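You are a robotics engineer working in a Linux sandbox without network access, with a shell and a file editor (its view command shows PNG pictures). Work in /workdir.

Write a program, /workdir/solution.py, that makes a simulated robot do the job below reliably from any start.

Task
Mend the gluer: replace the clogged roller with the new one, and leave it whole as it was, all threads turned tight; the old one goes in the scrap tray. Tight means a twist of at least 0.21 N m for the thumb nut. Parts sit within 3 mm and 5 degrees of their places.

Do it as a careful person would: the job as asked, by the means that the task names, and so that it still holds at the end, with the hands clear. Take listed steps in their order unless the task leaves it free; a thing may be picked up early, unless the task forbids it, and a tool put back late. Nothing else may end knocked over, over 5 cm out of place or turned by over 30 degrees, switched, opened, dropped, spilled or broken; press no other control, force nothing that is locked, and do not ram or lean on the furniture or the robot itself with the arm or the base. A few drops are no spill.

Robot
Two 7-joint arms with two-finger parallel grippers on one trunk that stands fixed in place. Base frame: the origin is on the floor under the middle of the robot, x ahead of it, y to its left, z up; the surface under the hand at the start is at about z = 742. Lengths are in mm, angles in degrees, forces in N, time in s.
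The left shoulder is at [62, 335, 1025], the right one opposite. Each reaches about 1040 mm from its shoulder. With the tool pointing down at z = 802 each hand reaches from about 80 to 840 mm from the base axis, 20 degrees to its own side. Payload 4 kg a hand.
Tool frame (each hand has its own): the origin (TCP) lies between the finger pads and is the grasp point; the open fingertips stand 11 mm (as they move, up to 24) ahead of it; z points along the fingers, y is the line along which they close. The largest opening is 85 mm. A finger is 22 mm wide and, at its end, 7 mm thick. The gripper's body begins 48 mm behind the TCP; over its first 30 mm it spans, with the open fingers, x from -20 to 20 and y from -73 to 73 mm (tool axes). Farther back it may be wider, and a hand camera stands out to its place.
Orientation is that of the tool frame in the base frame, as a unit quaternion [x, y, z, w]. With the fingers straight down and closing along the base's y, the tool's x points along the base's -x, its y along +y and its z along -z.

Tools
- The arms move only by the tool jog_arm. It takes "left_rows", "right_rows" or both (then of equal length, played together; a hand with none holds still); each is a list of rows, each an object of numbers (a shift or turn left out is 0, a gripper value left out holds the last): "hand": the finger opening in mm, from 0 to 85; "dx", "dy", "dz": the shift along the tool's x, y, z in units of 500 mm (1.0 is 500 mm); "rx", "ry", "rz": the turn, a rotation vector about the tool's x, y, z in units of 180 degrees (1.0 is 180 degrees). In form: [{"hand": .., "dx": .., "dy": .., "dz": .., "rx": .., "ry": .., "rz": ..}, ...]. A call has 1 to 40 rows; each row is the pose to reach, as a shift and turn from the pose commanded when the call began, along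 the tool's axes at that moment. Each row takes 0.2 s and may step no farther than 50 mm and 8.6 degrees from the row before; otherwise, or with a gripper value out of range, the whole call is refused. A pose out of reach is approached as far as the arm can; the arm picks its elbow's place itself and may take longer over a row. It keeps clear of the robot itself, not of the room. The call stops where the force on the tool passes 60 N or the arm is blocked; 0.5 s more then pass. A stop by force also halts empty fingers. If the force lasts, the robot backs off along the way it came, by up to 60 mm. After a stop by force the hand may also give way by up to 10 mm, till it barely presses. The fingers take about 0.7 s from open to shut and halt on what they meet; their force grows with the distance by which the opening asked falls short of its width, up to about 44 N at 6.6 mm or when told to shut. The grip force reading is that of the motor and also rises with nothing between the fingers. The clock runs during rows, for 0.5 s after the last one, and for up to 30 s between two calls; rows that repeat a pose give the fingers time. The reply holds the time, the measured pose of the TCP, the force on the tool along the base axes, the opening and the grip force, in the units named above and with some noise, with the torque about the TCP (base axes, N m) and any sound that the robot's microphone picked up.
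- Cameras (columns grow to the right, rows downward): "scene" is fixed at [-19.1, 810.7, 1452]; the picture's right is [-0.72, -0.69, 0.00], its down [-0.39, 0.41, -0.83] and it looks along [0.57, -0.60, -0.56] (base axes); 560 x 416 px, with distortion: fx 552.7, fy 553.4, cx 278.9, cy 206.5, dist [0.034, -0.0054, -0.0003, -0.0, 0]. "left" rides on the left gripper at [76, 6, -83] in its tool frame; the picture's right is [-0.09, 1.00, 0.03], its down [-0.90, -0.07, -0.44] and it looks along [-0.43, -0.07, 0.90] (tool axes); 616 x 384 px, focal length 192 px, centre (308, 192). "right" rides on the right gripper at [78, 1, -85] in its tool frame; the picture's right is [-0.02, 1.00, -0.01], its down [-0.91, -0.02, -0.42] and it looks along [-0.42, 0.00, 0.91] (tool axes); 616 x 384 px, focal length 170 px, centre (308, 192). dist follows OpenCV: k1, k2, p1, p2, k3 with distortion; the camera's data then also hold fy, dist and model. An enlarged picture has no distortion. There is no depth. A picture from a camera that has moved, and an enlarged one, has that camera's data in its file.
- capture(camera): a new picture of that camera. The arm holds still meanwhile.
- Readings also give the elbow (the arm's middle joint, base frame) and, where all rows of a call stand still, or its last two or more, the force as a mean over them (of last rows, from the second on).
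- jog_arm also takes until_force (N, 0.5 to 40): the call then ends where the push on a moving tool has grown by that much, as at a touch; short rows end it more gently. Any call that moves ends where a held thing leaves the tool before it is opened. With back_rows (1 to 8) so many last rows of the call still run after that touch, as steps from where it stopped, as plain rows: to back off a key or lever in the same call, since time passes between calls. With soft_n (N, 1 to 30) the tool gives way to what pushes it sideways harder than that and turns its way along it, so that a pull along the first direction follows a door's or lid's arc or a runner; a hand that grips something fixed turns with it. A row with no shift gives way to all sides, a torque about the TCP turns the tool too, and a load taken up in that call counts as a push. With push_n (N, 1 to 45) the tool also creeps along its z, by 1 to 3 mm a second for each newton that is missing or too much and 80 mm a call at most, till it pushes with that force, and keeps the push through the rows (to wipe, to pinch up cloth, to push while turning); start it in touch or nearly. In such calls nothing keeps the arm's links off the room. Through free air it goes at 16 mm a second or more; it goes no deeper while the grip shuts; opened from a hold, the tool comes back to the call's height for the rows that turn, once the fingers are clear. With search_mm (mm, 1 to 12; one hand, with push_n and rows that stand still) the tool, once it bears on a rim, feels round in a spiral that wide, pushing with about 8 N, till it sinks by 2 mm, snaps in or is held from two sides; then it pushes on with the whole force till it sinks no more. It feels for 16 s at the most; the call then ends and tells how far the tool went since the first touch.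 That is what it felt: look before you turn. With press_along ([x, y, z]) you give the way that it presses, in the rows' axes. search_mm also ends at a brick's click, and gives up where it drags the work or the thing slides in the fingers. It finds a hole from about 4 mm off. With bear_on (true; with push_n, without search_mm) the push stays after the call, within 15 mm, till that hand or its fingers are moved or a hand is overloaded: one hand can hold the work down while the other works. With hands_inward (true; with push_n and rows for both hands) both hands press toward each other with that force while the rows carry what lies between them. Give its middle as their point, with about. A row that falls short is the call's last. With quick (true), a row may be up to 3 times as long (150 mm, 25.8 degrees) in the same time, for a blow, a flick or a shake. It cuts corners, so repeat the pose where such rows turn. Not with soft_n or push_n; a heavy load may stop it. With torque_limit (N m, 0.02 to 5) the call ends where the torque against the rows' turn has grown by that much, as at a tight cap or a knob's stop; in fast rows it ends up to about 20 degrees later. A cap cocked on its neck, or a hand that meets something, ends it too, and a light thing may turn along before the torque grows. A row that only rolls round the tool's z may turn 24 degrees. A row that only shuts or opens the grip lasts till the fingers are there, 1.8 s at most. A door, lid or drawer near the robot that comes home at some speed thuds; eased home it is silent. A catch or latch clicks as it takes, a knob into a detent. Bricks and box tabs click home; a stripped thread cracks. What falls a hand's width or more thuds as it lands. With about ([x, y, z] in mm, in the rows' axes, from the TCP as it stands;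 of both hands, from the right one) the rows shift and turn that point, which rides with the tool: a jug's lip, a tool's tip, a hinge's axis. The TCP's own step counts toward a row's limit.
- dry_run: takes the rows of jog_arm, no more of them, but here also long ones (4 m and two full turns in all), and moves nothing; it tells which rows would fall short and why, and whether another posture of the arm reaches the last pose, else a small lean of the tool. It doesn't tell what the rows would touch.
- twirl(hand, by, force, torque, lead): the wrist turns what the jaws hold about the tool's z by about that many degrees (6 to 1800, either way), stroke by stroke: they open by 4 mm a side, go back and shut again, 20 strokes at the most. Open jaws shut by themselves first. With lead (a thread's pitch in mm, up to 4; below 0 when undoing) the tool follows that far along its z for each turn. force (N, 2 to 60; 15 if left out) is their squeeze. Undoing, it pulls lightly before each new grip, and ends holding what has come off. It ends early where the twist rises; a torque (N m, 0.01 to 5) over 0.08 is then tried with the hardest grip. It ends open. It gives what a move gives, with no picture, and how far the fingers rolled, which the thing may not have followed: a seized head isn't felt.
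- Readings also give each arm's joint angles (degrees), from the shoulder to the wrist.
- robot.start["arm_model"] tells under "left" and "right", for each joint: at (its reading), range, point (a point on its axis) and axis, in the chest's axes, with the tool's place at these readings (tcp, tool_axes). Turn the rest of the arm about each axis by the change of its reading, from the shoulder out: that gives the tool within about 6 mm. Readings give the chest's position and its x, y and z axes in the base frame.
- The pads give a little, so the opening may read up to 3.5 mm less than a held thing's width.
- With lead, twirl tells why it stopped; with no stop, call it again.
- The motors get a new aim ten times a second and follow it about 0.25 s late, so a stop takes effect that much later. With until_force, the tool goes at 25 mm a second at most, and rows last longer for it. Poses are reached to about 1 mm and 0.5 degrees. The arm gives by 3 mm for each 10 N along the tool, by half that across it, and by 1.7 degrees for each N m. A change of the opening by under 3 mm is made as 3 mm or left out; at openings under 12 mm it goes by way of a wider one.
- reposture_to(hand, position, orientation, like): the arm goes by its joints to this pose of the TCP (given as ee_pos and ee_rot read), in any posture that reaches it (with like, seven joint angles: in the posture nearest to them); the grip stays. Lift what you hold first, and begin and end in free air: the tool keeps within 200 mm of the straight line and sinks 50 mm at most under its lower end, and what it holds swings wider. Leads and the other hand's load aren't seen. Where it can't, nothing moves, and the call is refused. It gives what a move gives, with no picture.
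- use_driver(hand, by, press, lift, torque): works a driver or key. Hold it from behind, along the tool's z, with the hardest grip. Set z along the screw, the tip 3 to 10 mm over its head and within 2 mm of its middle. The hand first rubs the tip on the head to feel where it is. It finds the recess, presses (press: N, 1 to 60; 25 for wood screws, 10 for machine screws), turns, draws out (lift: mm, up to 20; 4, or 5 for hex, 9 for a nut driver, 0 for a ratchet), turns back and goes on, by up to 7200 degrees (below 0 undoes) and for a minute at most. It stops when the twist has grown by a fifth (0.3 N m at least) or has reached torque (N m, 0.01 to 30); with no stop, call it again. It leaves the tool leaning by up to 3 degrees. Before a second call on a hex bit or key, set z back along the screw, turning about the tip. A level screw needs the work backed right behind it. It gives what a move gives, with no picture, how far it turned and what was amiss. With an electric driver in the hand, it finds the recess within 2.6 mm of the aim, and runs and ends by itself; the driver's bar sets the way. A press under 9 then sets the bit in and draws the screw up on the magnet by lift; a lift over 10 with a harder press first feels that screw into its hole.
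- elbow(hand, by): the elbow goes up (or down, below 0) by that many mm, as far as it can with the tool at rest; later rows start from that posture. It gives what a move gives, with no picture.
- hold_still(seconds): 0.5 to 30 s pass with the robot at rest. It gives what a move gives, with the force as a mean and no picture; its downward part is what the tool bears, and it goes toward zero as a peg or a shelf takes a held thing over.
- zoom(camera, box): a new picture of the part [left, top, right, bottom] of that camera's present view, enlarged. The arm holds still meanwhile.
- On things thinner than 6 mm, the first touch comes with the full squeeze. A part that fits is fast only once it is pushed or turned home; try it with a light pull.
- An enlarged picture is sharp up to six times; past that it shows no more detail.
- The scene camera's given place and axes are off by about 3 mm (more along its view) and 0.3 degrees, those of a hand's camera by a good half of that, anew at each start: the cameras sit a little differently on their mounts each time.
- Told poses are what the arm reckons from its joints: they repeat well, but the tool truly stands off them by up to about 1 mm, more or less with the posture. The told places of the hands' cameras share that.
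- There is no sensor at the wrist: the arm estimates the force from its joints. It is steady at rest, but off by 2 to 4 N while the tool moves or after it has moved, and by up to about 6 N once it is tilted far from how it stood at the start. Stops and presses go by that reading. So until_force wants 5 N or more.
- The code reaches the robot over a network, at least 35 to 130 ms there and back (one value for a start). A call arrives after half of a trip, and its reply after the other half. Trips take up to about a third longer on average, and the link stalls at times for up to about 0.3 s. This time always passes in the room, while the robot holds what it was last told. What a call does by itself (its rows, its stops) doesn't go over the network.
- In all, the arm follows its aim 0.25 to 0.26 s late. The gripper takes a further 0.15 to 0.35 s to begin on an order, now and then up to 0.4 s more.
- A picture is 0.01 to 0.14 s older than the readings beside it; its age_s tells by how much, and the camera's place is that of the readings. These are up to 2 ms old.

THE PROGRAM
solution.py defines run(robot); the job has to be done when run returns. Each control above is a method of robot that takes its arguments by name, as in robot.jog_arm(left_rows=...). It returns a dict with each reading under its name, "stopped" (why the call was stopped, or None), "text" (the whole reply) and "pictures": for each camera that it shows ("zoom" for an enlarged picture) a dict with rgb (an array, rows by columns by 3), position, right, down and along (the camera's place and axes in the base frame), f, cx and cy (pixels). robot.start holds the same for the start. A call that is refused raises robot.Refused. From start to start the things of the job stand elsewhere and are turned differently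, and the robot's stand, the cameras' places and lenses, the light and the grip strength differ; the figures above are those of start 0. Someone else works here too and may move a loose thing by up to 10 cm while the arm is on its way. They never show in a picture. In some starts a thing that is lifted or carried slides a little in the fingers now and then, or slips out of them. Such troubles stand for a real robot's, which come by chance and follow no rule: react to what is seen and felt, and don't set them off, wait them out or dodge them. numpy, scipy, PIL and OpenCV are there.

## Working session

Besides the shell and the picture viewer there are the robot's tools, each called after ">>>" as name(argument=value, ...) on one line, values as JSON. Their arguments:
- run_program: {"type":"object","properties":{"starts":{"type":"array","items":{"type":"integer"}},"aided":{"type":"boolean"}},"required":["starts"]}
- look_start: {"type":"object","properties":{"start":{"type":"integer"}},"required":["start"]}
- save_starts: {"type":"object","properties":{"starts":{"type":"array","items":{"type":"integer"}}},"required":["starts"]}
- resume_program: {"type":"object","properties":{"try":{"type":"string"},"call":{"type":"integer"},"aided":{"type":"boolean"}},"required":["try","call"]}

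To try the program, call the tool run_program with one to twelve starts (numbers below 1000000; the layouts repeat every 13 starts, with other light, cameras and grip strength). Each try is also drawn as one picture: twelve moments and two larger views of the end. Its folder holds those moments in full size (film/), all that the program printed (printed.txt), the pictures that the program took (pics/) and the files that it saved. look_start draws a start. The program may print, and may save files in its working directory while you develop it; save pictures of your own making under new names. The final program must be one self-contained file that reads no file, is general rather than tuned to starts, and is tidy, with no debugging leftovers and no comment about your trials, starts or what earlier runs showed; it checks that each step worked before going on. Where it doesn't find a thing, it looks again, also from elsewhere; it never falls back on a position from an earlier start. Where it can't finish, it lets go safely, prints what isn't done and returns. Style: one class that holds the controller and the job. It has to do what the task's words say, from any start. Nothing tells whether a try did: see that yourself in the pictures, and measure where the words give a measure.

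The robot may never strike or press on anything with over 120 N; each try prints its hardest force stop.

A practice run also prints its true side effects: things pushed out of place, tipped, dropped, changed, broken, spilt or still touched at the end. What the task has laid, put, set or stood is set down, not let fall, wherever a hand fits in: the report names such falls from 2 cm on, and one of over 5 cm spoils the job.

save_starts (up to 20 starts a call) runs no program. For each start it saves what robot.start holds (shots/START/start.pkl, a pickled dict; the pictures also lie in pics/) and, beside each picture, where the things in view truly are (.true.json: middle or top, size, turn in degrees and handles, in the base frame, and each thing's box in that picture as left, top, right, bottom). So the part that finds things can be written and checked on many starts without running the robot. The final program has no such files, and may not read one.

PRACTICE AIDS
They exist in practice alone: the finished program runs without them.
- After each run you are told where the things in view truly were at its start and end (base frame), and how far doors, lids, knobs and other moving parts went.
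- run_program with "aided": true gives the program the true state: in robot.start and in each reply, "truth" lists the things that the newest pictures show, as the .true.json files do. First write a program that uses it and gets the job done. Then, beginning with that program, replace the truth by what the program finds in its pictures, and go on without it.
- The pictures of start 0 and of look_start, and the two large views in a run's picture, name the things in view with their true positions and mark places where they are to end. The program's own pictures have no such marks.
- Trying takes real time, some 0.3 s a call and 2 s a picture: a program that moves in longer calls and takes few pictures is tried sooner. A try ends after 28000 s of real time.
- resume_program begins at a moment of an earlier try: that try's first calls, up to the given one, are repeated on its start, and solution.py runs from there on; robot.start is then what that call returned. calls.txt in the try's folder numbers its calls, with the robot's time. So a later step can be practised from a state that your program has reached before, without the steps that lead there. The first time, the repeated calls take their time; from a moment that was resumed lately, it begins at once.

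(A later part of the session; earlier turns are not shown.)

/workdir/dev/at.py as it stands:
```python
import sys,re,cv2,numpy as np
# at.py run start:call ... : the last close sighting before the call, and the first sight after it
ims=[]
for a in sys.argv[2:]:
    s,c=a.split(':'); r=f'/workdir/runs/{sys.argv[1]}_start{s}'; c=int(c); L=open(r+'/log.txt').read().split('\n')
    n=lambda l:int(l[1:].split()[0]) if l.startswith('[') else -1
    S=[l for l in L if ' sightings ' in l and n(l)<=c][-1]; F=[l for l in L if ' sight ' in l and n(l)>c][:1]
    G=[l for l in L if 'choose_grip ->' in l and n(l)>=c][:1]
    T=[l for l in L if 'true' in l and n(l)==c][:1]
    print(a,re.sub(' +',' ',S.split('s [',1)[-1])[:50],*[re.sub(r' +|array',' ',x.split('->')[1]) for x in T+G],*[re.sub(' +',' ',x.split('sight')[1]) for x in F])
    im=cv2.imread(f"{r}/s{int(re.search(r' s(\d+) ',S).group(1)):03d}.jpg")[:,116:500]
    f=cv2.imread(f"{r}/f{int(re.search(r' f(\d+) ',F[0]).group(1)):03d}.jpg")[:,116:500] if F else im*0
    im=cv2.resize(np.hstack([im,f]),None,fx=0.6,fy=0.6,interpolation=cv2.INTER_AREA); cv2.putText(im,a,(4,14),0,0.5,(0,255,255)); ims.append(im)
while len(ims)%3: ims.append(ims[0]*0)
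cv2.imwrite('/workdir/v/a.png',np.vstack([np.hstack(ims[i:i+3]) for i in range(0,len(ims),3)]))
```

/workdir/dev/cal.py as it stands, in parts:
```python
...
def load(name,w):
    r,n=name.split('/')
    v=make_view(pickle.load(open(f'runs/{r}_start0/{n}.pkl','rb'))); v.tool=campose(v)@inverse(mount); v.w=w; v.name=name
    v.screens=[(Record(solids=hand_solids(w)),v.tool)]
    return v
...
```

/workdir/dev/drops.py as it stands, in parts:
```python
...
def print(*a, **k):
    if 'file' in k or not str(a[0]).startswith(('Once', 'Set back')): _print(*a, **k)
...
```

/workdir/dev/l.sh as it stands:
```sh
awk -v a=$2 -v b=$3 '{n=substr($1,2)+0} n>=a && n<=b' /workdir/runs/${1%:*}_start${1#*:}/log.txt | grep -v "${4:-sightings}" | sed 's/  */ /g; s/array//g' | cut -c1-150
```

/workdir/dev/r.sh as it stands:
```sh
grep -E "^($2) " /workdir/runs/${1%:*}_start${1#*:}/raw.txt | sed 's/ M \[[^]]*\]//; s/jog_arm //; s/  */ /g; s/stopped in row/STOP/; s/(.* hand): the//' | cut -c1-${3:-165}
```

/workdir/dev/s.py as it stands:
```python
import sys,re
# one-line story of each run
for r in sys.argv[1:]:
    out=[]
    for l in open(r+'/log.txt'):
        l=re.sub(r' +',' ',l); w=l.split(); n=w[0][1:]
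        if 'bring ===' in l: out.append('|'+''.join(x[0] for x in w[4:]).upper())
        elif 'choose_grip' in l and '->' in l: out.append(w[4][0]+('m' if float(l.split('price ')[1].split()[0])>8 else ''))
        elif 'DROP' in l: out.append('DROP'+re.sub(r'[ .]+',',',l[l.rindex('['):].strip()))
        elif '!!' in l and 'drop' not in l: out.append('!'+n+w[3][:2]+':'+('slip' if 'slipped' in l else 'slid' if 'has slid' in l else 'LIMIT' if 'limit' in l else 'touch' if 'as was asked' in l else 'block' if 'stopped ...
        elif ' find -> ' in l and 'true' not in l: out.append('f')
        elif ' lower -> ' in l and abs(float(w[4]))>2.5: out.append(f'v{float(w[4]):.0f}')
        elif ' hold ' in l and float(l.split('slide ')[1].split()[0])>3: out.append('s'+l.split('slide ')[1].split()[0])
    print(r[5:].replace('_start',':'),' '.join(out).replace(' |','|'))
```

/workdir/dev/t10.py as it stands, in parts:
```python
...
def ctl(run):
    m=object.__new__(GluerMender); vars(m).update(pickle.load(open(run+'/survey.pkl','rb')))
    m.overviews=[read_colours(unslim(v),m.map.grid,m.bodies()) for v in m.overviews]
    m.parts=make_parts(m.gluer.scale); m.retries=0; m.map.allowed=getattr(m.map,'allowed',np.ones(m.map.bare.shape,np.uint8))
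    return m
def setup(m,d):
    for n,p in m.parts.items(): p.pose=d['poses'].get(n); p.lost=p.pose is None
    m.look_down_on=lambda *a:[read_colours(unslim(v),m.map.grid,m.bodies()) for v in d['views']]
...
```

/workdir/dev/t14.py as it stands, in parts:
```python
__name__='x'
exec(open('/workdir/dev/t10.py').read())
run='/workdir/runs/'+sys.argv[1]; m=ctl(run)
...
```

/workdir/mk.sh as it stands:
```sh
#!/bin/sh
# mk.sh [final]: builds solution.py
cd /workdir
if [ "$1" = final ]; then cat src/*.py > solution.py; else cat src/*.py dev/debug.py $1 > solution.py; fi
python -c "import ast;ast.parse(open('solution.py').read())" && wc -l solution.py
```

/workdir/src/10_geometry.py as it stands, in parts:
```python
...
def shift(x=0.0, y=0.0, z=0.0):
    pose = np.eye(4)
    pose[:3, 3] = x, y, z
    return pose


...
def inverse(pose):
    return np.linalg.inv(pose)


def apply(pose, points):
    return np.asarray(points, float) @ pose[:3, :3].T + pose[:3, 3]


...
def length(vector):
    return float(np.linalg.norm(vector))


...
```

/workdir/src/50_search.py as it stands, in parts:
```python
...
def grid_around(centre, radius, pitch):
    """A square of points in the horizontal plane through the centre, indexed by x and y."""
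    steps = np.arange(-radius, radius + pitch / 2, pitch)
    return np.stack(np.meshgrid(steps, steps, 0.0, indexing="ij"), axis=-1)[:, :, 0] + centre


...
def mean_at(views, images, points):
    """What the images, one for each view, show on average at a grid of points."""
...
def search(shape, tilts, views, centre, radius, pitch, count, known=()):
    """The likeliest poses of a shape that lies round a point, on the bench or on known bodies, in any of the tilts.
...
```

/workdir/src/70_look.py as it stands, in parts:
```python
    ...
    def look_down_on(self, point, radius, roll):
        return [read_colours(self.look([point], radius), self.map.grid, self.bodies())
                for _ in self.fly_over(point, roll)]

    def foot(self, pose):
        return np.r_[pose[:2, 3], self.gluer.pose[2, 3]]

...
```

>>> run_program(starts=[14,15,16,17,18,20,25,1001], aided=true)

```text
start 14: the program ran to its end; ended at 2042 s after 1126 calls; force stops 0; side effects: none; picture: runs/025_start14/film.png
truly, at the start (base frame, mm): new roller middle [427.0, 155.0, 767.0], turned -86.0 degrees; pressure roller middle [601.0, 96.0, 837.0], turned -89.0 degrees; spacer block middle [603.0, 9.0, 816.0], turned -89.0 degrees; spacer block middle [600.0, 184.0, 816.0], turned 91.0 degrees; bridge bar middle [602.0, 96.0, 863.0], turned -89.0 degrees; thumb nut middle [649.0, 20.0, 865.0], turned -89.0 degrees; thumb nut middle [555.0, 173.0, 866.0], turned -146.0 degrees; clogged roller middle [602.0, 96.0, 794.0], turned -89.0 degrees; scrap tray top [717.0, -172.0, 750.0], turned -99.0 degrees; roller cradle middle [598.0, 421.0, 752.0], turned -63.0 degrees; scrap tray middle [717.0, -172.0, 764.0], turned -99.0 degrees
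truly, at the end (base frame, mm): new roller middle [602.0, 96.0, 794.0], turned -89.0 degrees; pressure roller middle [602.0, 96.0, 837.0], turned -89.0 degrees; spacer block middle [604.0, 8.0, 816.0], turned -89.0 degrees; spacer block middle [600.0, 185.0, 816.0], turned 91.0 degrees; bridge bar middle [603.0, 96.0, 863.0], turned -89.0 degrees; thumb nut middle [649.0, 20.0, 865.0], turned 74.0 degrees; thumb nut middle [555.0, 173.0, 865.0], turned -170.0 degrees; clogged roller middle [717.0, -172.0, 771.0], turned 81.0 degrees; scrap tray top [717.0, -172.0, 750.0], turned -99.0 degrees; right punched insole middle [477.0, -806.0, 761.0], turned -87.0 degrees; insole rest middle [482.0, -806.0, 752.0], turned 1.0 degrees; right pegged last middle [666.0, -763.0, 781.0], turned 4.0 degrees; roller cradle middle [598.0, 421.0, 752.0], turned -63.0 degrees
The gluer is mended.
calls 1126 clock 2041.5 real 2258 cpu 236

start 15: the program ran to its end; ended at 1685 s after 911 calls; force stops 0; side effects: none; picture: runs/025_start15/film.png
truly, at the start (base frame, mm): new roller middle [572.0, 193.0, 760.0], turned 68.0 degrees; pressure roller middle [527.0, -99.0, 827.0], turned -91.0 degrees; spacer block middle [525.0, -191.0, 804.0], turned -91.0 degrees; spacer block middle [528.0, -8.0, 804.0], turned 89.0 degrees; bridge bar middle [527.0, -99.0, 854.0], turned -91.0 degrees; thumb nut middle [574.0, -181.0, 856.0], turned 33.0 degrees; thumb nut middle [481.0, -18.0, 856.0], turned 98.0 degrees; clogged roller middle [527.0, -99.0, 782.0], turned -91.0 degrees; scrap tray top [633.0, -402.0, 736.0], turned -72.0 degrees; roller cradle middle [572.0, 193.0, 738.0], turned -112.0 degrees
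truly, at the end (base frame, mm): new roller middle [527.0, -100.0, 782.0], turned 89.0 degrees; pressure roller middle [527.0, -99.0, 827.0], turned 89.0 degrees; spacer block middle [526.0, -192.0, 804.0], turned -91.0 degrees; spacer block middle [529.0, -7.0, 804.0], turned 89.0 degrees; bridge bar middle [527.0, -99.0, 854.0], turned -90.0 degrees; thumb nut middle [574.0, -181.0, 856.0], turned 141.0 degrees; thumb nut middle [481.0, -18.0, 856.0], turned 21.0 degrees; clogged roller middle [633.0, -401.0, 758.0], turned -72.0 degrees; scrap tray top [633.0, -402.0, 736.0], turned -72.0 degrees
The gluer is mended.
calls 911 clock 1685.0 real 1929 cpu 277

start 16: the program ran to its end; ended at 1806 s after 1028 calls; force stops 0; side effects: none; picture: runs/025_start16/film.png
truly, at the start (base frame, mm): new roller middle [389.0, 318.0, 763.0], turned -98.0 degrees; pressure roller middle [502.0, 114.0, 832.0], turned -96.0 degrees; spacer block middle [494.0, 28.0, 810.0], turned -96.0 degrees; spacer block middle [511.0, 200.0, 810.0], turned 84.0 degrees; bridge bar middle [503.0, 114.0, 857.0], turned -96.0 degrees; thumb nut middle [540.0, 34.0, 859.0], turned 33.0 degrees; thumb nut middle [465.0, 194.0, 859.0], turned -96.0 degrees; clogged roller middle [502.0, 114.0, 789.0], turned -96.0 degrees; scrap tray top [543.0, -184.0, 745.0], turned -111.0 degrees; roller cradle middle [562.0, 424.0, 748.0], turned 42.0 degrees; scrap tray middle [543.0, -184.0, 759.0], turned -111.0 degrees; leaflet middle [790.0, 377.0, 867.0], turned -90.0 degrees
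truly, at the end (base frame, mm): new roller middle [503.0, 113.0, 789.0], turned 84.0 degrees; pressure roller middle [502.0, 113.0, 832.0], turned -96.0 degrees; spacer block middle [494.0, 27.0, 810.0], turned -96.0 degrees; spacer block middle [512.0, 200.0, 810.0], turned 84.0 degrees; bridge bar middle [503.0, 114.0, 857.0], turned -96.0 degrees; thumb nut middle [540.0, 34.0, 859.0], turned -130.0 degrees; thumb nut middle [465.0, 194.0, 859.0], turned -174.0 degrees; clogged roller middle [545.0, -184.0, 766.0], turned 69.0 degrees; scrap tray top [543.0, -185.0, 745.0], turned -111.0 degrees; right pegged last middle [464.0, -747.0, 780.0], turned -3.0 degrees; left pegged last middle [455.0, -841.0, 780.0], turned -9.0 degrees; right punched insole middle [271.0, -768.0, 757.0], turned -94.0 degrees; insole rest middle [276.0, -768.0, 748.0], turned -6.0 degrees; roller cradle middle [564.0, 432.0, 748.0], turned 42.0 degrees
The gluer is mended.
calls 1028 clock 1805.8 real 1955 cpu 263

start 17: the program ran to its end; ended at 1516 s after 842 calls; force stops 0; side effects: none; picture: runs/025_start17/film.png
truly, at the start (base frame, mm): new roller middle [520.0, 294.0, 758.0], turned 47.0 degrees; pressure roller middle [599.0, 37.0, 823.0], turned -88.0 degrees; spacer block middle [602.0, -52.0, 801.0], turned -88.0 degrees; spacer block middle [596.0, 125.0, 801.0], turned 92.0 degrees; bridge bar middle [599.0, 37.0, 848.0], turned -88.0 degrees; thumb nut middle [648.0, -39.0, 850.0], turned -88.0 degrees; thumb nut middle [550.0, 113.0, 850.0], turned -88.0 degrees; clogged roller middle [599.0, 37.0, 779.0], turned -88.0 degrees; scrap tray top [694.0, -273.0, 735.0], turned -92.0 degrees; roller cradle middle [520.0, 294.0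, 736.0], turned -133.0 degrees
truly, at the end (base frame, mm): new roller middle [599.0, 37.0, 779.0], turned -88.0 degrees; pressure roller middle [599.0, 37.0, 823.0], turned -88.0 degrees; spacer block middle [603.0, -53.0, 801.0], turned -88.0 degrees; spacer block middle [596.0, 126.0, 801.0], turned 92.0 degrees; bridge bar middle [600.0, 37.0, 848.0], turned -88.0 degrees; thumb nut middle [648.0, -39.0, 850.0], turned 147.0 degrees; thumb nut middle [550.0, 113.0, 850.0], turned -129.0 degrees; clogged roller middle [696.0, -272.0, 756.0], turned 89.0 degrees; scrap tray top [694.0, -273.0, 735.0], turned -92.0 degrees; right punched insole middle [492.0, -868.0, 745.0], turned -86.0 degrees; insole rest middle [498.0, -868.0, 737.0], turned 2.0 degrees; right pegged last middle [681.0, -821.0, 770.0], turned 5.0 degrees
The gluer is mended.
calls 842 clock 1516.2 real 1607 cpu 154

start 18: the program ran to its end; ended at 1493 s after 833 calls; force stops 0; side effects: gr press on the floor; picture: runs/025_start18/film.png
truly, at the start (base frame, mm): new roller middle [522.0, 582.0, 773.0], turned -117.0 degrees; pressure roller middle [501.0, 214.0, 847.0], turned -89.0 degrees; spacer block middle [503.0, 118.0, 823.0], turned -89.0 degrees; spacer block middle [499.0, 310.0, 823.0], turned 91.0 degrees; bridge bar middle [502.0, 214.0, 875.0], turned -89.0 degrees; thumb nut middle [554.0, 131.0, 878.0], turned -29.0 degrees; thumb nut middle [450.0, 298.0, 877.0], turned -89.0 degrees; clogged roller middle [501.0, 214.0, 799.0], turned -89.0 degrees; scrap tray top [616.0, -89.0, 750.0], turned -80.0 degrees; roller cradle middle [490.0, 460.0, 753.0], turned -126.0 degrees; leaflet middle [793.0, 470.0, 884.0], turned -74.0 degrees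; scrap tray middle [616.0, -89.0, 763.0], turned -80.0 degrees
truly, at the end (base frame, mm): new roller middle [353.0, 211.0, 770.0], turned 91.0 degrees; spacer block middle [505.0, -78.0, 761.0], turned 137.0 degrees; spacer block middle [480.0, 612.0, 761.0], turned 136.0 degrees; bridge bar middle [383.0, -34.0, 764.0], turned -89.0 degrees; thumb nut middle [475.0, 20.0, 757.0], turned 6.0 degrees; thumb nut middle [372.0, 386.0, 757.0], turned 106.0 degrees; clogged roller middle [617.0, -89.0, 773.0], turned -80.0 degrees; scrap tray top [617.0, -89.0, 750.0], turned -80.0 degrees; leaflet middle [793.0, 470.0, 884.0], turned -74.0 degrees; right pegged last middle [572.0, -644.0, 784.0], turned 4.0 degrees; right punched insole middle [383.0, -689.0, 761.0], turned -87.0 degrees; left pegged last middle [574.0, -739.0, 784.0], turned -2.0 degrees; insole rest middle [388.0, -688.0, 753.0], turned 1.0 degrees; roller cradle middle [490.0, 460.0, 753.0], turned -126.0 degrees; left punched insole middle [393.0, -899.0, 761.0], turned -91.0 degrees; insole rest middle [388.0, -899.0, 753.0], turned 1.0 degrees
gone pressure roller
calls 833 clock 1493.3 real 1705 cpu 361

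start 20: the program ran to its end; ended at 1801 s after 989 calls; force stops 0; side effects: none; picture: runs/025_start20/film.png
truly, at the start (base frame, mm): new roller middle [558.0, 711.0, 771.0], turned -131.0 degrees; pressure roller middle [509.0, 410.0, 844.0], turned -97.0 degrees; spacer block middle [497.0, 311.0, 820.0], turned -97.0 degrees; spacer block middle [521.0, 509.0, 820.0], turned 83.0 degrees; bridge bar middle [510.0, 410.0, 873.0], turned -97.0 degrees; thumb nut middle [551.0, 317.0, 877.0], turned -159.0 degrees; thumb nut middle [469.0, 504.0, 876.0], turned -97.0 degrees; clogged roller middle [509.0, 410.0, 795.0], turned -97.0 degrees; scrap tray top [583.0, 90.0, 745.0], turned -113.0 degrees; scrap tray middle [583.0, 90.0, 759.0], turned -113.0 degrees
truly, at the end (base frame, mm): new roller middle [509.0, 410.0, 795.0], turned 83.0 degrees; pressure roller middle [510.0, 410.0, 845.0], turned -97.0 degrees; spacer block middle [497.0, 311.0, 820.0], turned -97.0 degrees; spacer block middle [522.0, 510.0, 820.0], turned 83.0 degrees; bridge bar middle [510.0, 410.0, 873.0], turned -97.0 degrees; thumb nut middle [551.0, 317.0, 876.0], turned -20.0 degrees; thumb nut middle [469.0, 504.0, 876.0], turned 171.0 degrees; clogged roller middle [583.0, 90.0, 769.0], turned -113.0 degrees; scrap tray top [583.0, 90.0, 745.0], turned -113.0 degrees; left pegged last middle [447.0, -544.0, 781.0], turned -10.0 degrees; right pegged last middle [458.0, -450.0, 781.0], turned -4.0 degrees; leaflet middle [715.0, -602.0, 878.0], turned -97.0 degrees; roller cradle middle [583.0, 738.0, 747.0], turned -131.0 degrees; left punched insole middle [244.0, -676.0, 756.0], turned -99.0 degrees; insole rest middle [239.0, -675.0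, 747.0], turned -7.0 degrees; right punched insole middle [265.0, -467.0, 756.0], turned -95.0 degrees
The gluer is mended.
calls 989 clock 1800.8 real 1981 cpu 233

start 25: the program ran to its end; ended at 1538 s after 851 calls; force stops 0; side effects: none; picture: runs/025_start25/film.png
truly, at the start (base frame, mm): new roller middle [607.0, 370.0, 776.0], turned 84.0 degrees; pressure roller middle [490.0, 88.0, 838.0], turned -86.0 degrees; spacer block middle [495.0, 2.0, 817.0], turned -86.0 degrees; spacer block middle [484.0, 173.0, 817.0], turned 94.0 degrees; bridge bar middle [490.0, 88.0, 863.0], turned -86.0 degrees; thumb nut middle [539.0, 16.0, 866.0], turned -34.0 degrees; thumb nut middle [441.0, 160.0, 866.0], turned 79.0 degrees; clogged roller middle [490.0, 88.0, 796.0], turned -86.0 degrees; scrap tray top [594.0, -194.0, 753.0], turned -100.0 degrees; roller cradle middle [563.0, 342.0, 755.0], turned -100.0 degrees; scrap tray middle [594.0, -194.0, 768.0], turned -100.0 degrees; leaflet middle [802.0, 402.0, 878.0], turned -94.0 degrees
truly, at the end (base frame, mm): new roller middle [490.0, 87.0, 796.0], turned 94.0 degrees; pressure roller middle [490.0, 87.0, 838.0], turned -86.0 degrees; spacer block middle [495.0, 2.0, 817.0], turned -86.0 degrees; spacer block middle [485.0, 173.0, 817.0], turned 94.0 degrees; bridge bar middle [491.0, 87.0, 863.0], turned -86.0 degrees; thumb nut middle [539.0, 16.0, 865.0], turned 33.0 degrees; thumb nut middle [441.0, 160.0, 865.0], turned 110.0 degrees; clogged roller middle [595.0, -193.0, 774.0], turned 80.0 degrees; scrap tray top [594.0, -194.0, 753.0], turned -100.0 degrees; right pegged last middle [591.0, -768.0, 788.0], turned 7.0 degrees; right punched insole middle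 [403.0, -820.0, 764.0], turned -84.0 degrees; insole rest middle [409.0, -819.0, 755.0], turned 4.0 degrees; left pegged last middle [597.0, -862.0, 788.0], turned 1.0 degrees
The gluer is mended.
calls 851 clock 1538.4 real 1690 cpu 219

start 1001: the program ran to its end; ended at 4841 s after 2863 calls; force stops 2, the hardest at 63 N; side effects: none; picture: runs/025_start1001/film.png
truly, at the start (base frame, mm): new roller middle [411.0, 304.0, 763.0], turned -180.0 degrees; pressure roller middle [450.0, 155.0, 833.0], turned -90.0 degrees; spacer block middle [451.0, 68.0, 811.0], turned -90.0 degrees; spacer block middle [450.0, 242.0, 811.0], turned 90.0 degrees; bridge bar middle [451.0, 155.0, 858.0], turned -90.0 degrees; thumb nut middle [496.0, 78.0, 860.0], turned -90.0 degrees; thumb nut middle [405.0, 231.0, 861.0], turned -1.0 degrees; clogged roller middle [451.0, 155.0, 789.0], turned -90.0 degrees; scrap tray top [522.0, -133.0, 746.0], turned -101.0 degrees; scrap tray middle [522.0, -133.0, 761.0], turned -101.0 degrees; roller cradle middle [498.0, 482.0, 748.0], turned -101.0 degrees; leaflet middle [739.0, 380.0, 866.0], turned -91.0 degrees
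truly, at the end (base frame, mm): new roller middle [451.0, 155.0, 789.0], turned 90.0 degrees; pressure roller middle [451.0, 155.0, 833.0], turned -90.0 degrees; spacer block middle [451.0, 67.0, 811.0], turned -90.0 degrees; spacer block middle [451.0, 243.0, 811.0], turned 90.0 degrees; bridge bar middle [452.0, 154.0, 858.0], turned -90.0 degrees; thumb nut middle [912.0, 105.0, 755.0], turned 132.0 degrees; thumb nut middle [405.0, 231.0, 867.0], turned 119.0 degrees; clogged roller middle [523.0, -132.0, 767.0], turned -101.0 degrees; scrap tray top [526.0, -135.0, 746.0], turned -103.0 degrees; right pegged last middle [501.0, -705.0, 782.0], turned 3.0 degrees; left pegged last middle [502.0, -800.0, 782.0], turned -3.0 degrees; roller cradle middle [498.0, 482.0, 748.0], turned -101.0 degrees; right punched insole middle [311.0, -746.0, 758.0], turned -88.0 degrees; insole rest middle [316.0, -746.0, 749.0], turned 0.0 degrees
Not finished. Still to be put in place: the left nut, the right nut.
calls 2863 clock 4841.2 real 4738 cpu 704
```

```bash
cd /workdir; ./mk.sh final; python3 dev/s.py runs/025_start* | cut -c1-1100
```

```text
1656 solution.py
025:1001 f|RN l DROP[139,-1,159,] f lm f lm !266ta:touch lm f lm f lm !309ta:touch f lm !350ta:touch lm !354ta:touch lm !357ta:touch f lm !413ta:touch lm !414ta:touch lm !417ta:touch f lm !433ta:block !433br:its_place|LN l DROP[-184,-14,159,] f rm !512pa:falls_short !516pa:falls_short !519pa:falls_short !522pa:falls_short !525pa:falls_short !528pa:falls_short f l|B l|PR l|RS l|LS l DROP[-79,-1,126,] f lm f|CR l DROP[114,28,161,] f lm f r|NR l DROP[-17,-5,161,] f l|LS lm f l|RS l|PR l DROP[,5,-140,96,] f l|B l|LN l f lm DROP[-235,-22,112,] f lm f l|RN lm f lm !1202ta:touch lm !1206ta:LIMIT lm !1209ta:falls_short|LN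 r !1494ta:come_off r !1511pa:falls_short s3.1 r|B r !1550ta:falls_short r !1553ta:falls_short l|PR l DROP[,1,-0,159,] f l|RS l|LS l|NR l|RN|NR l f l|LS l|RS l|PR l|B l|LN r !2172in:falls_short r !2285in:falls_short !2289pa:falls_short f r !2326in:falls_short r !2341ta:falls_short r !2478in:falls_short r !2723in:falls_short r !2834ta:come_off r !2851in:falls_short !2855pa:falls_short !2855br:its_place !2858pa:falls_short
025:14 f|RN r DROP[180,-9,124,] f rm f rm f|LN l|B l|PR l|RS l DROP[,65,-135,152,] f l|LS l DROP[-76,1,127,] f l|CR r|NR r|LS l DROP[-424,2,58,] f lm f lm s12.6 !558in:slid s13.1 f lm s8.8 !599in:slid v3 l|RS l|PR l|B l DROP[,240,-124,28,] f l|LN l DROP[-171,1,84,] f lm f rm f f l|RN l DROP[202,-12,57,] f rm f rm f f r
025:15 f|RN r DROP[170,-29,110,] f r|LN r DROP[-93,-46,166,] f r|B r s6.8|PR r DROP[-89,-57,166,] f r|RS r DROP[,83,-0,138,] f rm f|LS r|CR r|NR l|LS l DROP[-134,-20,158,] f l|RS r s24.5 !615in:slid DROP[,84,2,134,] f rm f f r|PR r|B r|LN r|RN r
025:16 f|RN l|LN l DROP[-172,1,105,] f lm f|B l|PR l|RS l DROP[,76,-2,126,] f lm f|LS l DROP[-105,-11,150,] f lm f|CR l|NR l DROP[-193,-134,62,] f l|LS l DROP[-272,-54,111,] f l !487ta:touch lm !498ta:slip f lm s5.3 !528pa:block !529pa:slip f l|RS lm DROP[260,-39,52,] f rm f l|PR l|B l s3.3 v3 s3.5 v3 s3.8 v3 s4.1|LN lm f lm DROP[-198,-9,162,] f lm f rm f f r|RN r
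025:17 f|RN r|LN r|B r|PR r DROP[,1,-1,122,] f r|RS r DROP[,79,-0,120,] f r|LS l DROP[-300,2,155,] f lm f|CR r DROP[,0,-0,150,] f r|NR l|LS l DROP[-402,3,41,] f l|RS l|PR l DROP[,0,0,138,] f l|B r|LN r|RN r f r
025:18 f|RN l|LN l|B l|PR l|RS l|LS l|CR l|NR l f l|LS l DROP[-411,-52,163,] f lm f l|RS l|PR l DROP[,2,-71,174,]|RS l DROP[,85,-1,151,] f lm s3.7 f|LS l DROP[-83,0,140,] f l|NR l|PR
025:20 f|RN l|LN l DROP[-162,6,180,] f lm f lm f|B l|PR l DROP[,0,-1,137,] f l|RS l|LS l DROP[-87,0,143,] f l|CR l DROP[309,112,119,] f l|NR l DROP[-217,10,182,] f l|LS l f lm f l f l v44|RS l|PR l|B l|LN l DROP[-201,-134,79,] f lm f lm f f l|RN l DROP[174,2,180,] f l
025:25 f|RN l|LN l|B l|PR l DROP[,0,-1,156,] f l|RS l DROP[113,-10,147,] f lm f|LS l DROP[-77,-0,134,] f lm f|CR r v4 s3.6|NR l|LS lm DROP[-304,-51,146,] f lm f l|RS l|PR l|B l DROP[,233,-127,135,] f l s6.6|LN l|RN l
```

```bash
cd /workdir && sh dev/l.sh 025:1001 100 530 "sightings\|hold\|find right\|find left\|true" | cut -c1-125 | head -60; sh dev/r.sh 025:1001 "50[6-9]|51[0-2]|1209|149[0-4]|1550|217[0-2]" 190
```

```text
[104 209] DROP right nut [139. -1. 159.]
[104 209] !! park drop
[208 362] calibrate [451.4 155. 741.8][-89.7 0. 0. ] scale 1.0000 sup 0.72 mount [ 0.61 -0.17 1.21] [ 0.11 0.16 -0.17]
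[239 414] find -> [678.4 340.8 754.7][ 172.8 87.4 -178.5] flat True seated False
[239 414] choose_grip -> left [678.8 340.8 771.3][-8.7 0. 0. ] w 26 price 33 roll -10 strain 0 clash 25
[243 425] f24 sight right nut 0.16 d [ 1.3 1.5 0.1 0. 0.1 -8.1]
[256 440] find -> [699.7 334. 755.9][173.8 82.4 0.5] flat False seated False
[256 440] choose_grip -> left [683.6 335.8 771.2][ -6.7 -36. -0. ] w 26 price 42 roll -10 strain 36 clash 19
[260 451] f27 sight right nut 0.63 d [ -2.3 0.7 -11.1 1.2 5.9 -1. ]
[266 460] !! take the left arm was stopped in row 5 (left hand): the force on the tool changed by as much as was asked; the c
[266 460] choose_grip -> left [701.5 329.8 766.8][-97.8 0. 0. ] w 19 price 82 roll -98 strain 3 clash 25
[271 473] f28 sight right nut 0.21 d [-1.3 -1.3 -1.2 0.7 3.2 -1.6]
[284 489] find -> [735.7 335. 754.6][174.9 87.4 179.5] flat True seated False
[284 489] choose_grip -> left [736.1 335. 771.2][-4.6 0. 0. ] w 26 price 33 roll -5 strain 0 clash 25
[288 498] f31 sight right nut 0.21 d [ 2.7 2.1 0.3 -0.1 0.7 9. ]
[301 514] find -> [745.4 432.7 755.8][ 178.5 89.2 -178.5] flat True seated False
[301 514] choose_grip -> left [745.5 432.7 772.8][87.1 0. 0. ] w 19 price 33 roll 78 strain 3 clash 25
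[305 524] f34 sight right nut 0.52 d [-2.4 2. 0.2 -0. -0.6 3.9]
[309 530] !! take the left arm was stopped in row 4 (left hand): the force on the tool changed by as much as was asked; the c
[340 570] find -> [782.4 345. 763.2][-15.5 78.7 178.4] flat False seated False
[340 570] choose_grip -> left [760.8 350.3 769.8][-13.8 -54. 0. ] w 26 price 45 roll -24 strain 55 clash 17
[344 584] f40 sight right nut 0.63 d [ 4. 0.6 -18.1 0. -1.8 -0.7]
[350 593] !! take the left arm was stopped in row 3 (left hand): the force on the tool changed by as much as was asked; the c
[350 593] choose_grip -> left [778.9 343. 771.8][ 75.5 -0. -15. ] w 19 price 104 roll 72 strain 17 clash 25
[354 604] !! take the left arm was stopped in row 2 (left hand): the force on the tool changed by as much as was asked; the c
[354 604] choose_grip -> left [780.6 349.4 771.8][ 75.5 -0. -15. ] w 19 price 104 roll 72 strain 17 clash 25
[357 609] !! take the left arm was stopped in row 2 (left hand): the force on the tool changed by as much as was asked; the c
[411 679] find -> [769. 269.9 745.6][-0. 81.9 -0.1] flat False seated False
[411 679] choose_grip -> left [772.2 269.9 767.3][0. 0. 0.] w 26 price 92 roll 5 strain 11 clash 24
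[413 690] !! take the left arm was stopped in row 4 (left hand): the force on the tool changed by as much as was asked; the c
[413 690] choose_grip -> left [774.9 269.9 767.3][0. 0. 0.] w 26 price 94 roll 5 strain 12 clash 24
[414 693] !! take the left arm was stopped in row 2 (left hand): the force on the tool changed by as much as was asked; the c
[414 693] choose_grip -> left [772.2 269.9 767.3][0. 0. 0.] w 26 price 92 roll 5 strain 11 clash 24
[417 698] !! take the left arm was stopped in row 2 (left hand): the force on the tool changed by as much as was asked; the c
[430 714] find -> [784.1 366.1 755.4][-11.1 87.8 179.8] flat True seated False
[430 714] choose_grip -> left [778.7 367.1 771.1][-10.9 -18. 0. ] w 26 price 33 roll -16 strain 18 clash 25
[433 723] !! take the left arm was stopped in row 2 (left hand): the held thing left the tool; the commanded pose is now the 
[433 723] !! bring the right nut could not be brought to its place
[433 723] bring === left nut
[433 723] choose_grip -> left [405.9 231.9 879.4][-14.8 -0. 0. ] w 26 price 0 roll 1 strain 0 clash 0
[437 730] f52 sight left nut 0.80 d [-0. 0.4 1.3 -0.1 -0.1 1.5]
[466 792] comes_off -> False
[472 803] comes_off -> False
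[477 815] comes_off -> True
[482 822] DROP left nut [-184. -14. 159.]
[482 822] !! park drop
[495 840] find -> [334.5 426. 755.2][-112.7 89.2 0.2] flat True seated False
[495 840] choose_grip -> right [327.6 409.5 767.9][ 67.2 -54. -0. ] w 26 price 40 roll -5 strain 54 clash 3
[501 861] f55 sight left nut 0.79 d [ 0.2 -0.2 0.1 0. 0.6 -0.2]
[512 879] !! park the right arm falls short
[516 882] !! park the right arm falls short
[519 885] !! park the right arm falls short
[522 887] !! park the right arm falls short
[525 890] !! park the right arm falls short
[528 892] !! park the right arm falls short
506 868.9 r glide<move<_move 8 [327.2 409.6 767.9][ 67.4 -54.3 -0.5] F [-1.9 -1.4 -1.1] w 35.3 0.1 j [ 96 71 45 88 -149 31 112] 
507 870.0 r set_opening<clamp<take 1 [327. 409.5 767.7][ 66.7 -54.2 0.3] F [-2.6 0.4 -2.6] w 25.8 38.5 j [ 96 71 44 88 -148 31 112] 
508 871.5 r glide<take<bring 5 [326.8 409.6 788. ][ 66.6 -54.3 0.3] F [-2.5 -0.8 -2.5] w 25.8 39.2 j [ 96 68 44 88 -146 30 111] 
509 874.4 r glide<move<_move 11 [327. 409.1 919.6][ 66.6 -54.3 0.3] F [-1.2 0. -4.1] w 25.8 39.0 j [ 91 50 34 87 -121 17 101] 
510 877.8 r glide<move<_move 20 [314.5 314.6 919. ][126. -3.6 -37.3] F [-1.6 1.2 -2.5] w 25.8 38.9 j [ 52 51 -50 83 -97 -58 175] 
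511 878.7 r glide<move<_move 10 [313.9 313.6 919. ][126.5 -2.8 -37.3] F [-2.5 -0.5 -1.4] w 25.8 38.9 j [ 48 56 -61 82 -90 -65 176] 
512 879.4 r glide<move<_move 10 [313.6 313.6 918.9][126.5 -2.8 -37.3] F [-2.7 -0.7 -1.5] w 25.8 39.2 j [ 48 56 -61 82 -90 -65 176] 
1209 2062.6 l glide<move<_move 1 [775.8 342.2 834.2][-9.4 0.6 -0.7] F [-11.3 -2.7 13. ] w 58.9 0.0 j [-1 75 4 14 -4 92 11] 
1490 2535.4 r set_opening<release<regrip 1 [405.2 232. 888.8][81.1 -0.2 -0.3] F [ 0.3 -0.4 -0.8] w 40.3 0.1 j [ 41 80 -104 44 -86 -106 176] 
1491 2538.4 r twist<regrip<unscrew 6 [406.7 230.6 888.3][-60.8 0.1 0.2] F [-0.6 0. 0. ] w 40.3 0.1 j [ 45 62 -46 44 -140 -84 44] 
1492 2539.2 r pause<settle<regrip 1 [406.9 230.4 888.2][-60.5 0.1 0.2] F [-0.2 -0.3 -0.2] w 40.3 0.1 j [ 45 62 -46 44 -140 -84 45] 
1493 2540.7 r settle<regrip<unscrew 5 [405.6 231.5 887.5][-61. 0.1 0.1] F [-0.1 -1. 0.6] w 40.3 0.1 j [ 45 63 -46 44 -140 -84 44] 
1494 2541.9 r set_opening<clamp<regrip 1 [405.1 231.3 887.5][-61. 0.2 0. ] F [-0.7 -1.3 0.5] w 25.8 38.8 j [ 45 63 -46 44 -140 -84 44] 
1550 2622.9 r glide<move<_move 2 [429.8 165.5 928.6][82. 0.4 0.4] F [-0.5 -0.7 0.3] w 45.6 0.0 j [ 32 78 -107 53 -90 -111 175] 
2170 3619.3 r glide<move<_move 3 [405.4 230.8 924.7][78.6 -0.1 0.2] F [ 0.2 -0.6 -0.9] w 39.9 0.0 j [ 43 77 -104 39 -88 -109 176] 
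2171 3620.1 r glide<move<_move 5 [405.4 229.9 924.8][78.6 -0.1 0.2] F [ 0.2 -1.6 -0.4] w 39.9 0.1 j [ 42 77 -104 39 -88 -109 175] 
2172 3620.8 r glide<move<_move 5 [405.3 228.8 923.6][79. -0.1 0.3] F [-1.2 -0.3 0.3] w 39.9 0.1 j [ 42 77 -104 40 -88 -109 176] 
```

```bash
cd /workdir && sh dev/r.sh 025:1001 "119[7-9]|120[0-8]" 175; grep -c . runs/025_start1001/raw.txt; grep -n "60 N\|limit" runs/025_start1001/raw.txt | cut -c1-90 | head -5; python3 dev/at.py 025 1001:1198 1001:340 18:620 2>&1 | tail -3
```

```text
1197 2037.5 l zoom look<look_down_on<sightings [ 675.7 413.5 1067.5][ 1.5 0.1 -0.2] F [-0.9 -0.8 -0.5] w 84.7 0.0 j [ -7 49 4 28 -3 104 7] 
1198 2039.1 l glide<move<_move 4 [ 679.1 273.1 1067.1][1.6 0.1 0. ] F [1.5 0.3 0.2] w 84.7 0.1 j [ 6 49 4 28 -3 104 -6] 
1199 2039.9 l pause<look<look_down_on 1 [ 678.9 273.2 1066.9][ 1.5 0.1 -0.2] F [ 0.9 -0.1 -0.9] w 84.7 0.0 j [ 6 49 4 28 -3 104 -6] 
1200 2039.9 l zoom look<look_down_on<sightings [ 678.9 273.2 1066.9][ 1.5 0.1 -0.2] F [ 0.9 -0.1 -0.9] w 84.7 0.0 j [ 6 49 4 28 -3 104 -6] 
1201 2047.6 l glide<move<_move 6 [780.1 336.2 859.8][-10.7 -0.2 -0.1] F [-3.8 -0.1 2. ] w 56.6 0.0 j [ 0 76 3 7 -3 97 12] 
1202 2049.2 l glide<move<_move 3 [781.8 336.9 853.5][-10.2 -1.2 0.8] F [-4.4 -0.8 2.4] w 57.4 0.5 j [ 0 72 3 16 -2 91 11] STOP 2  force on the tool changed by as much as was a
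1203 2052.1 l glide<move<_move 1 [783.7 340.8 851.9][-10.3 -1.2 1.5] F [-21.5 3.5 21.2] w 59.3 6.7 j [ 0 73 3 14 -2 91 11] 
1204 2053.8 l glide<move<_move 1 [789.2 332. 844.5][-10.5 -1.9 -2.9] F [-30.3 3.5 32.7] w 63.5 11.5 j [-2 78 3 4 -6 96 12] 
1205 2055.0 l glide<move<_move 1 [785. 330.7 838.4][-10.8 -1.7 0. ] F [-25.4 -3.1 33.2] w 59.7 9.2 j [ 0 73 4 16 -4 89 12] 
1206 2056.3 l glide<move<_move 2 [788.9 330.4 839.5][-11.5 -1.7 0.6] F [-31.9 2. 8.5] w 60.0 1.3 j [ 0 75 4 12 -4 91 12] STOP 2  force on the tool passed its limit at 61 N (th
1207 2059.8 l glide<move<_move 1 [788.2 331.1 839.9][-11.5 -1.4 0.8] F [-11.1 -4.3 10.2] w 60.4 0.1 j [ 0 75 5 12 -4 91 12] 
1208 2060.5 l glide<move<_move 1 [788.1 331.3 840.3][-11.5 -0.8 0.4] F [-15.4 -10.2 12.8] w 60.4 0.1 j [ 0 78 5 4 -4 96 12] 
2863
348:348 590.5 l jog_arm settle<take<bring 5 [758.1 343.6 799.8][-16.5 -56.8  -0.3] F [-9.1
1206:1206 2056.3 l jog_arm glide<move<_move 2 [788.9 330.4 839.5][-11.5  -1.7   0.6] F [-3
1001:1198 -280 325 13]F 0.47/0.52 [-280 325 12] 0.48/0.48 [-  left [781.7 336.3 771.4][-10.5 0. 0. ] w 26 price 33 roll -11 strain 15 clash 25  left nut 0.78 d [-0.4 -0. 0.9 -0.2 -0.1 -1.8]
1001:340 -188 332 21] 0.63/0.67 [-168 332 13] 0.46/0.51 [-1  true [ ([ 52, 460, 13]),  ([-76, -46, 119])]  left [760.8 350.3 769.8][-13.8 -54. 0. ] w 26 price 45 roll -24 strain 55 clash 17  right nut 0.63 d [ 4. 0.6 -18.1 0. -1.8 -0.7]
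18:620 178 11 16]F 0.61/0.80 [178 9 16] 0.62/0.77 [178 11  left [507.9 22.9 770.4][ 12.7 -54. 0. ] w 46 price 33 roll 74 strain 56 clash 1  right spacer 0.87 d [ 0.1 -0.1 0.1 0. 0.7 -0.1]
```

View /workdir/runs/025_start1001/film.png

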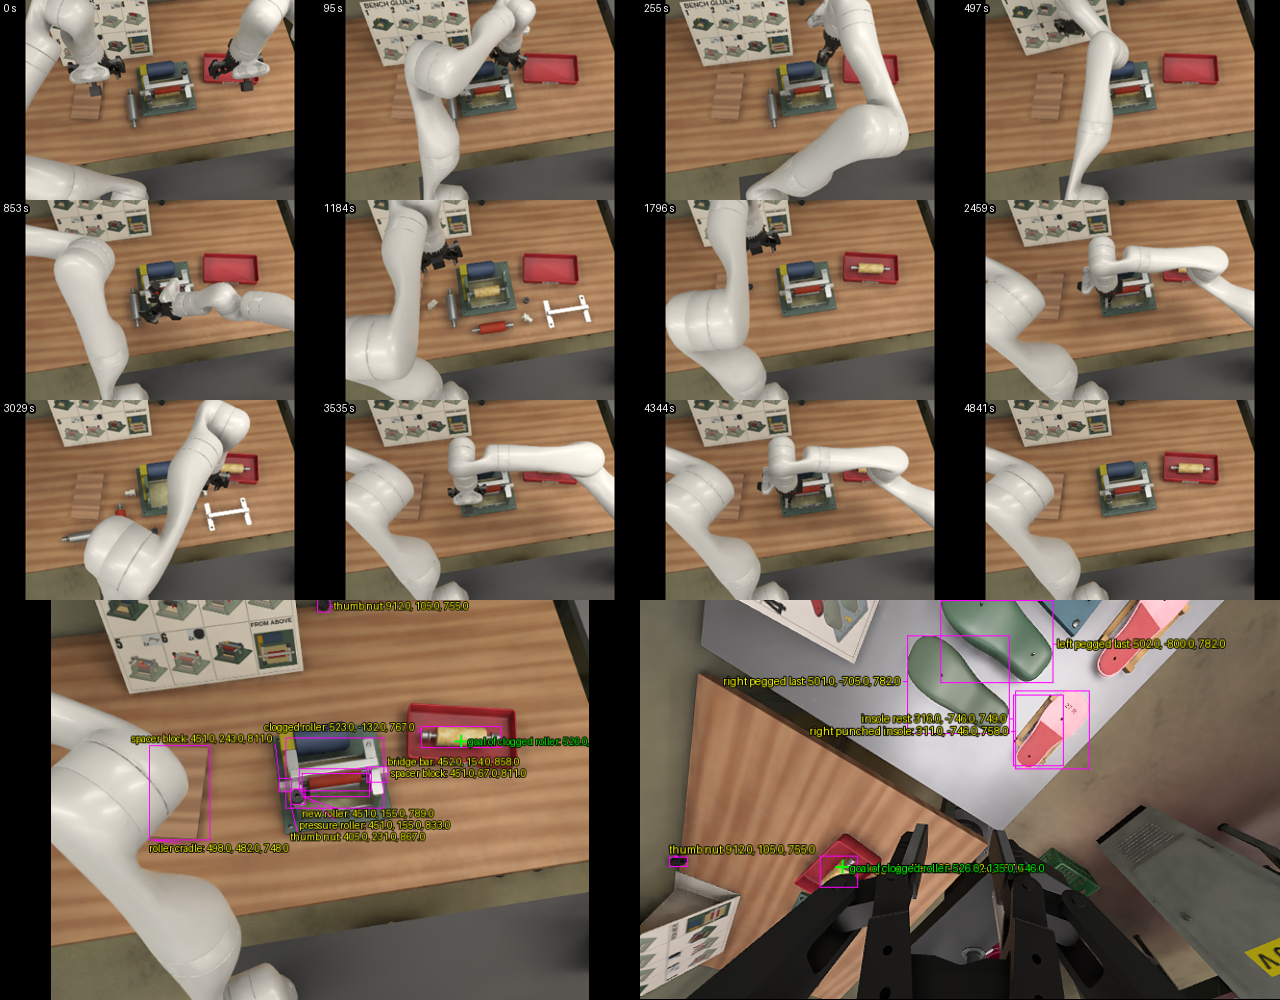

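```bash
cd /workdir && cat > dev/t15.py <<'E'
__name__='x'
exec(open('/workdir/dev/t10.py').read())
for run in sys.argv[1:]:
    try: m=ctl(run)
    except Exception as e: continue
    L=open(run+'/log.txt').read().split('\n')
    for i,l in enumerate(L):
        if 'find ->' in l and 'flat' in l and ' r25 ' in L[i-1]:
            n=int(re.search(r' s(\d+) ',L[i-1]).group(1)); d=pickle.load(open(f'{run}/s{n:03d}.pkl','rb')); setup(m,d); part=m.parts[d['name']]
            pos=np.array(re.search(r'-> \[([^\]]*)\]',l).group(1).split(),float)
            ext=np.abs(part.shape.corners).max(); V=m.look_down_on()
            grid=grid_around(m.foot(shift(*pos)),ext+25,4.0)
            fr=[float(mean_at([v],[np.maximum(v.wood,1-v.unknown)],grid).mean()) for v in V]
            t=d['truth'] or []; t=t['things'] if isinstance(t,dict) else t
            err=min([length(pos-x['centre']) for x in t if 'centre' in x and d['name'].replace('left ','').replace('right ','') in x['name']] or [-1])
            print(f'{np.mean(fr):.2f}',run[5:],n,d['name'],apply(inverse(m.gluer.pose),pos).round(),f'err {err:.0f}',re.search(r'\d\.\d\d/\d\.\d\d',L[i-1]).group(0))
E
nproc; ls -d runs/02[345]_* | xargs -P 6 -n 2 python3 dev/t15.py > /tmp/ring.txt; wc -l /tmp/ring.txt; sort -n /tmp/ring.txt | head -24; echo; grep "025_start1001" /tmp/ring.txt | grep "right nut" | sort -rn | head -3
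```

```text
2
246 /tmp/ring.txt
0.11 025_start1001 23 right nut [-184.  227.   13.] err 313 0.58/0.63
0.29 025_start1001 49 right nut [-113.  318.    4.] err 218 0.62/0.65
0.31 025_start15 2 new roller [-294.   41.   28.] err 2 0.65/0.77
0.42 023_start45 2 new roller [-279.  117.   27.] err -1 0.62/0.74
0.45 024_start22 9 new roller [-228.  104.   23.] err 1 0.67/0.80
0.47 023_start40 2 new roller [ -62. -172.   21.] err -1 0.62/0.78
0.47 025_start14 2 new roller [ -61. -174.   21.] err 2 0.64/0.79
0.50 023_start48 40 bridge [ 431. -140.   -1.] err -1 0.73/0.92
0.53 023_start45 28 right spacer [ 163. -199.   17.] err -1 0.73/0.91
0.55 024_start21 11 pressure roller [ -11. -154.   21.] err 1 0.69/0.91
0.55 024_start23 57 pressure roller [  59. -149.   21.] err 1 0.62/0.84
0.56 025_start1001 39 right nut [-188.  332.   21.] err 273 0.63/0.67
0.57 024_start22 18 pressure roller [ -18. -126.   24.] err 1 0.72/0.92
0.57 024_start24 31 clogged roller [ -60. -161.   23.] err 755 0.72/0.84
0.57 024_start24 34 clogged roller [ -60. -161.   22.] err 754 0.71/0.88
0.57 025_start15 17 pressure roller [   3. -143.   22.] err 2 0.66/0.89
0.59 024_start39 14 bridge [ 298. -125.   -0.] err 16 0.61/0.80
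0.59 025_start1001 33 right nut [-276.  295.   14.] err 368 0.58/0.64
0.59 025_start14 66 bridge [ 241. -123.   -0.] err 17 0.68/0.88
0.60 024_start23 15 left spacer [-226. -194.   17.] err 11 0.69/0.90
0.60 024_start39 21 right spacer [290. -83.  15.] err 11 0.74/0.93
0.60 025_start1001 105 pressure roller [   6. -139.   21.] err 1 0.68/0.90
0.60 025_start18 20 new roller [-460.   82.   23.] err 1 0.68/0.87
0.61 025_start1001 131 right nut [-179.  331.   13.] err 265 0.56/0.65

0.65 025_start1001 51 right nut [-209.  333.   14.] err 291 0.60/0.68
0.63 025_start1001 26 right nut [-178.  249.   14.] err 312 0.63/0.65
0.61 025_start1001 30 right nut [-178.  285.   13.] err 290 0.64/0.73
```

```bash
cd /workdir && awk '{split($NF,a,"/"); print a[2], $0}' /tmp/ring.txt | sort -n | sed 's/  */ /g' | cut -d' ' -f3- | head -30; echo; awk '/nut/{split($NF,a,"/"); print a[2]-a[1], $0}' /tmp/ring.txt | sort -n | sed 's/  */ /g' | head -18 | tail -10
```

```text
025_start1001 23 right nut [-184. 227. 13.] err 313 0.58/0.63
025_start1001 33 right nut [-276. 295. 14.] err 368 0.58/0.64
025_start1001 49 right nut [-113. 318. 4.] err 218 0.62/0.65
025_start1001 131 right nut [-179. 331. 13.] err 265 0.56/0.65
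025_start1001 26 right nut [-178. 249. 14.] err 312 0.63/0.65
025_start17 5 new roller [-260. -69. 26.] err 1 0.55/0.65
025_start1001 39 right nut [-188. 332. 21.] err 273 0.63/0.67
025_start1001 51 right nut [-209. 333. 14.] err 291 0.60/0.68
024_start39 2 new roller [-149. -39. 21.] err 1 0.55/0.71
023_start43 2 new roller [-261. -70. 27.] err -1 0.59/0.71
024_start19 2 new roller [-278. 117. 27.] err 1 0.59/0.71
025_start1001 86 new roller [-18. -26. 55.] err 2 0.60/0.71
023_start49 5 new roller [-153. -18. 21.] err -1 0.54/0.72
025_start1001 30 right nut [-178. 285. 13.] err 290 0.64/0.73
023_start44 2 new roller [-368. 29. 26.] err -1 0.62/0.73
023_start45 2 new roller [-279. 117. 27.] err -1 0.62/0.74
023_start41 2 new roller [-294. 40. 28.] err -1 0.60/0.74
024_start21 2 new roller [-167. -60. 21.] err 1 0.58/0.74
024_start19 90 right nut [220. -29. 8.] err -1 0.66/0.74
024_start23 25 new roller [-155. -7. 21.] err 1 0.56/0.75
023_start47 28 new roller [-489. -66. 22.] err -1 0.59/0.75
023_start47 3 new roller [-167. -60. 21.] err -1 0.58/0.75
024_start1001 2 new roller [-149. -39. 20.] err 2 0.60/0.75
025_start1001 2 new roller [-149. -39. 20.] err 2 0.60/0.75
025_start25 2 new roller [-274. 134. 26.] err 2 0.63/0.75
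024_start39 71 left nut [-346. 136. 20.] err -1 0.69/0.75
024_start23 2 new roller [-153. -19. 21.] err 1 0.57/0.76
024_start22 67 new roller [-16. -23. 81.] err 1 0.67/0.76
025_start15 2 new roller [-294. 41. 28.] err 2 0.65/0.77
025_start16 35 new roller [-192. -132. 19.] err -1 0.63/0.77

0.06 0.78 024_start39 71 left nut [-346. 136. 20.] err -1 0.69/0.75
0.06 0.79 024_start19 94 right nut [172. -37. 11.] err 2 0.78/0.84
0.07 0.76 025_start20 15 left nut [-199. -134. 11.] err 1 0.73/0.80
0.07 0.76 025_start20 81 left nut [-199. -13. 12.] err 0 0.72/0.79
0.07 0.76 025_start20 83 left nut [-199. -14. 11.] err 1 0.72/0.79
0.07 0.77 025_start1001 58 left nut [166. -46. 10.] err 1 0.79/0.86
0.07 0.78 024_start19 108 right nut [245. -24. 8.] err 1 0.70/0.77
0.07 0.78 025_start15 10 left nut [-184. 9. 10.] err 1 0.73/0.80
0.08 0.65 025_start1001 51 right nut [-209. 333. 14.] err 291 0.60/0.68
0.08 0.76 025_start20 73 left nut [-286. -125. 12.] err 0 0.70/0.78
```

```bash
cd /workdir && sed -i 's/; V=m.look_down_on()/; V=m.overviews/; s/^            fr=.*/            fr=mean_at(V,[np.maximum(v.wood,1-v.unknown) for v in V],grid).mean()/' dev/t15.py && ls -d runs/02[345]_* | xargs -P 2 -n 14 python3 dev/t15.py > /tmp/ring.txt; sort -n /tmp/ring.txt | sed 's/  */ /g' | head -18; echo; grep "025_start1001" /tmp/ring.txt | grep "right nut" | sort -rn | head -3
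```

```text
0.00 025_start1001 33 right nut [-276. 295. 14.] err 368 0.58/0.64
0.00 025_start1001 49 right nut [-113. 318. 4.] err 218 0.62/0.65
0.00 025_start1001 51 right nut [-209. 333. 14.] err 291 0.60/0.68
0.01 025_start1001 131 right nut [-179. 331. 13.] err 265 0.56/0.65
0.01 025_start1001 26 right nut [-178. 249. 14.] err 312 0.63/0.65
0.01 025_start1001 30 right nut [-178. 285. 13.] err 290 0.64/0.73
0.01 025_start1001 39 right nut [-188. 332. 21.] err 273 0.63/0.67
0.12 025_start1001 23 right nut [-184. 227. 13.] err 313 0.58/0.63
0.19 024_start39 71 left nut [-346. 136. 20.] err -1 0.69/0.75
0.22 025_start16 42 left spacer [-347. -21. 25.] err -1 0.72/0.85
0.27 025_start16 46 left spacer [-373. -22. 26.] err -1 0.73/0.83
0.40 024_start22 37 left spacer [-456. 70. 14.] err 11 0.78/0.96
0.44 025_start25 48 left spacer [-276. 116. 26.] err 9 0.71/0.88
0.45 025_start25 31 left spacer [-297. 102. 20.] err 10 0.78/0.92
0.50 025_start15 2 new roller [-294. 41. 28.] err 2 0.65/0.77
0.50 025_start25 2 new roller [-274. 134. 26.] err 2 0.63/0.75
0.55 023_start45 2 new roller [-279. 117. 27.] err -1 0.62/0.74
0.55 024_start22 41 left spacer [-426. -2. 14.] err 11 0.78/0.92

0.12 025_start1001 23 right nut [-184.  227.   13.] err 313 0.58/0.63
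0.01 025_start1001 39 right nut [-188.  332.   21.] err 273 0.63/0.67
0.01 025_start1001 30 right nut [-178.  285.   13.] err 290 0.64/0.73
```

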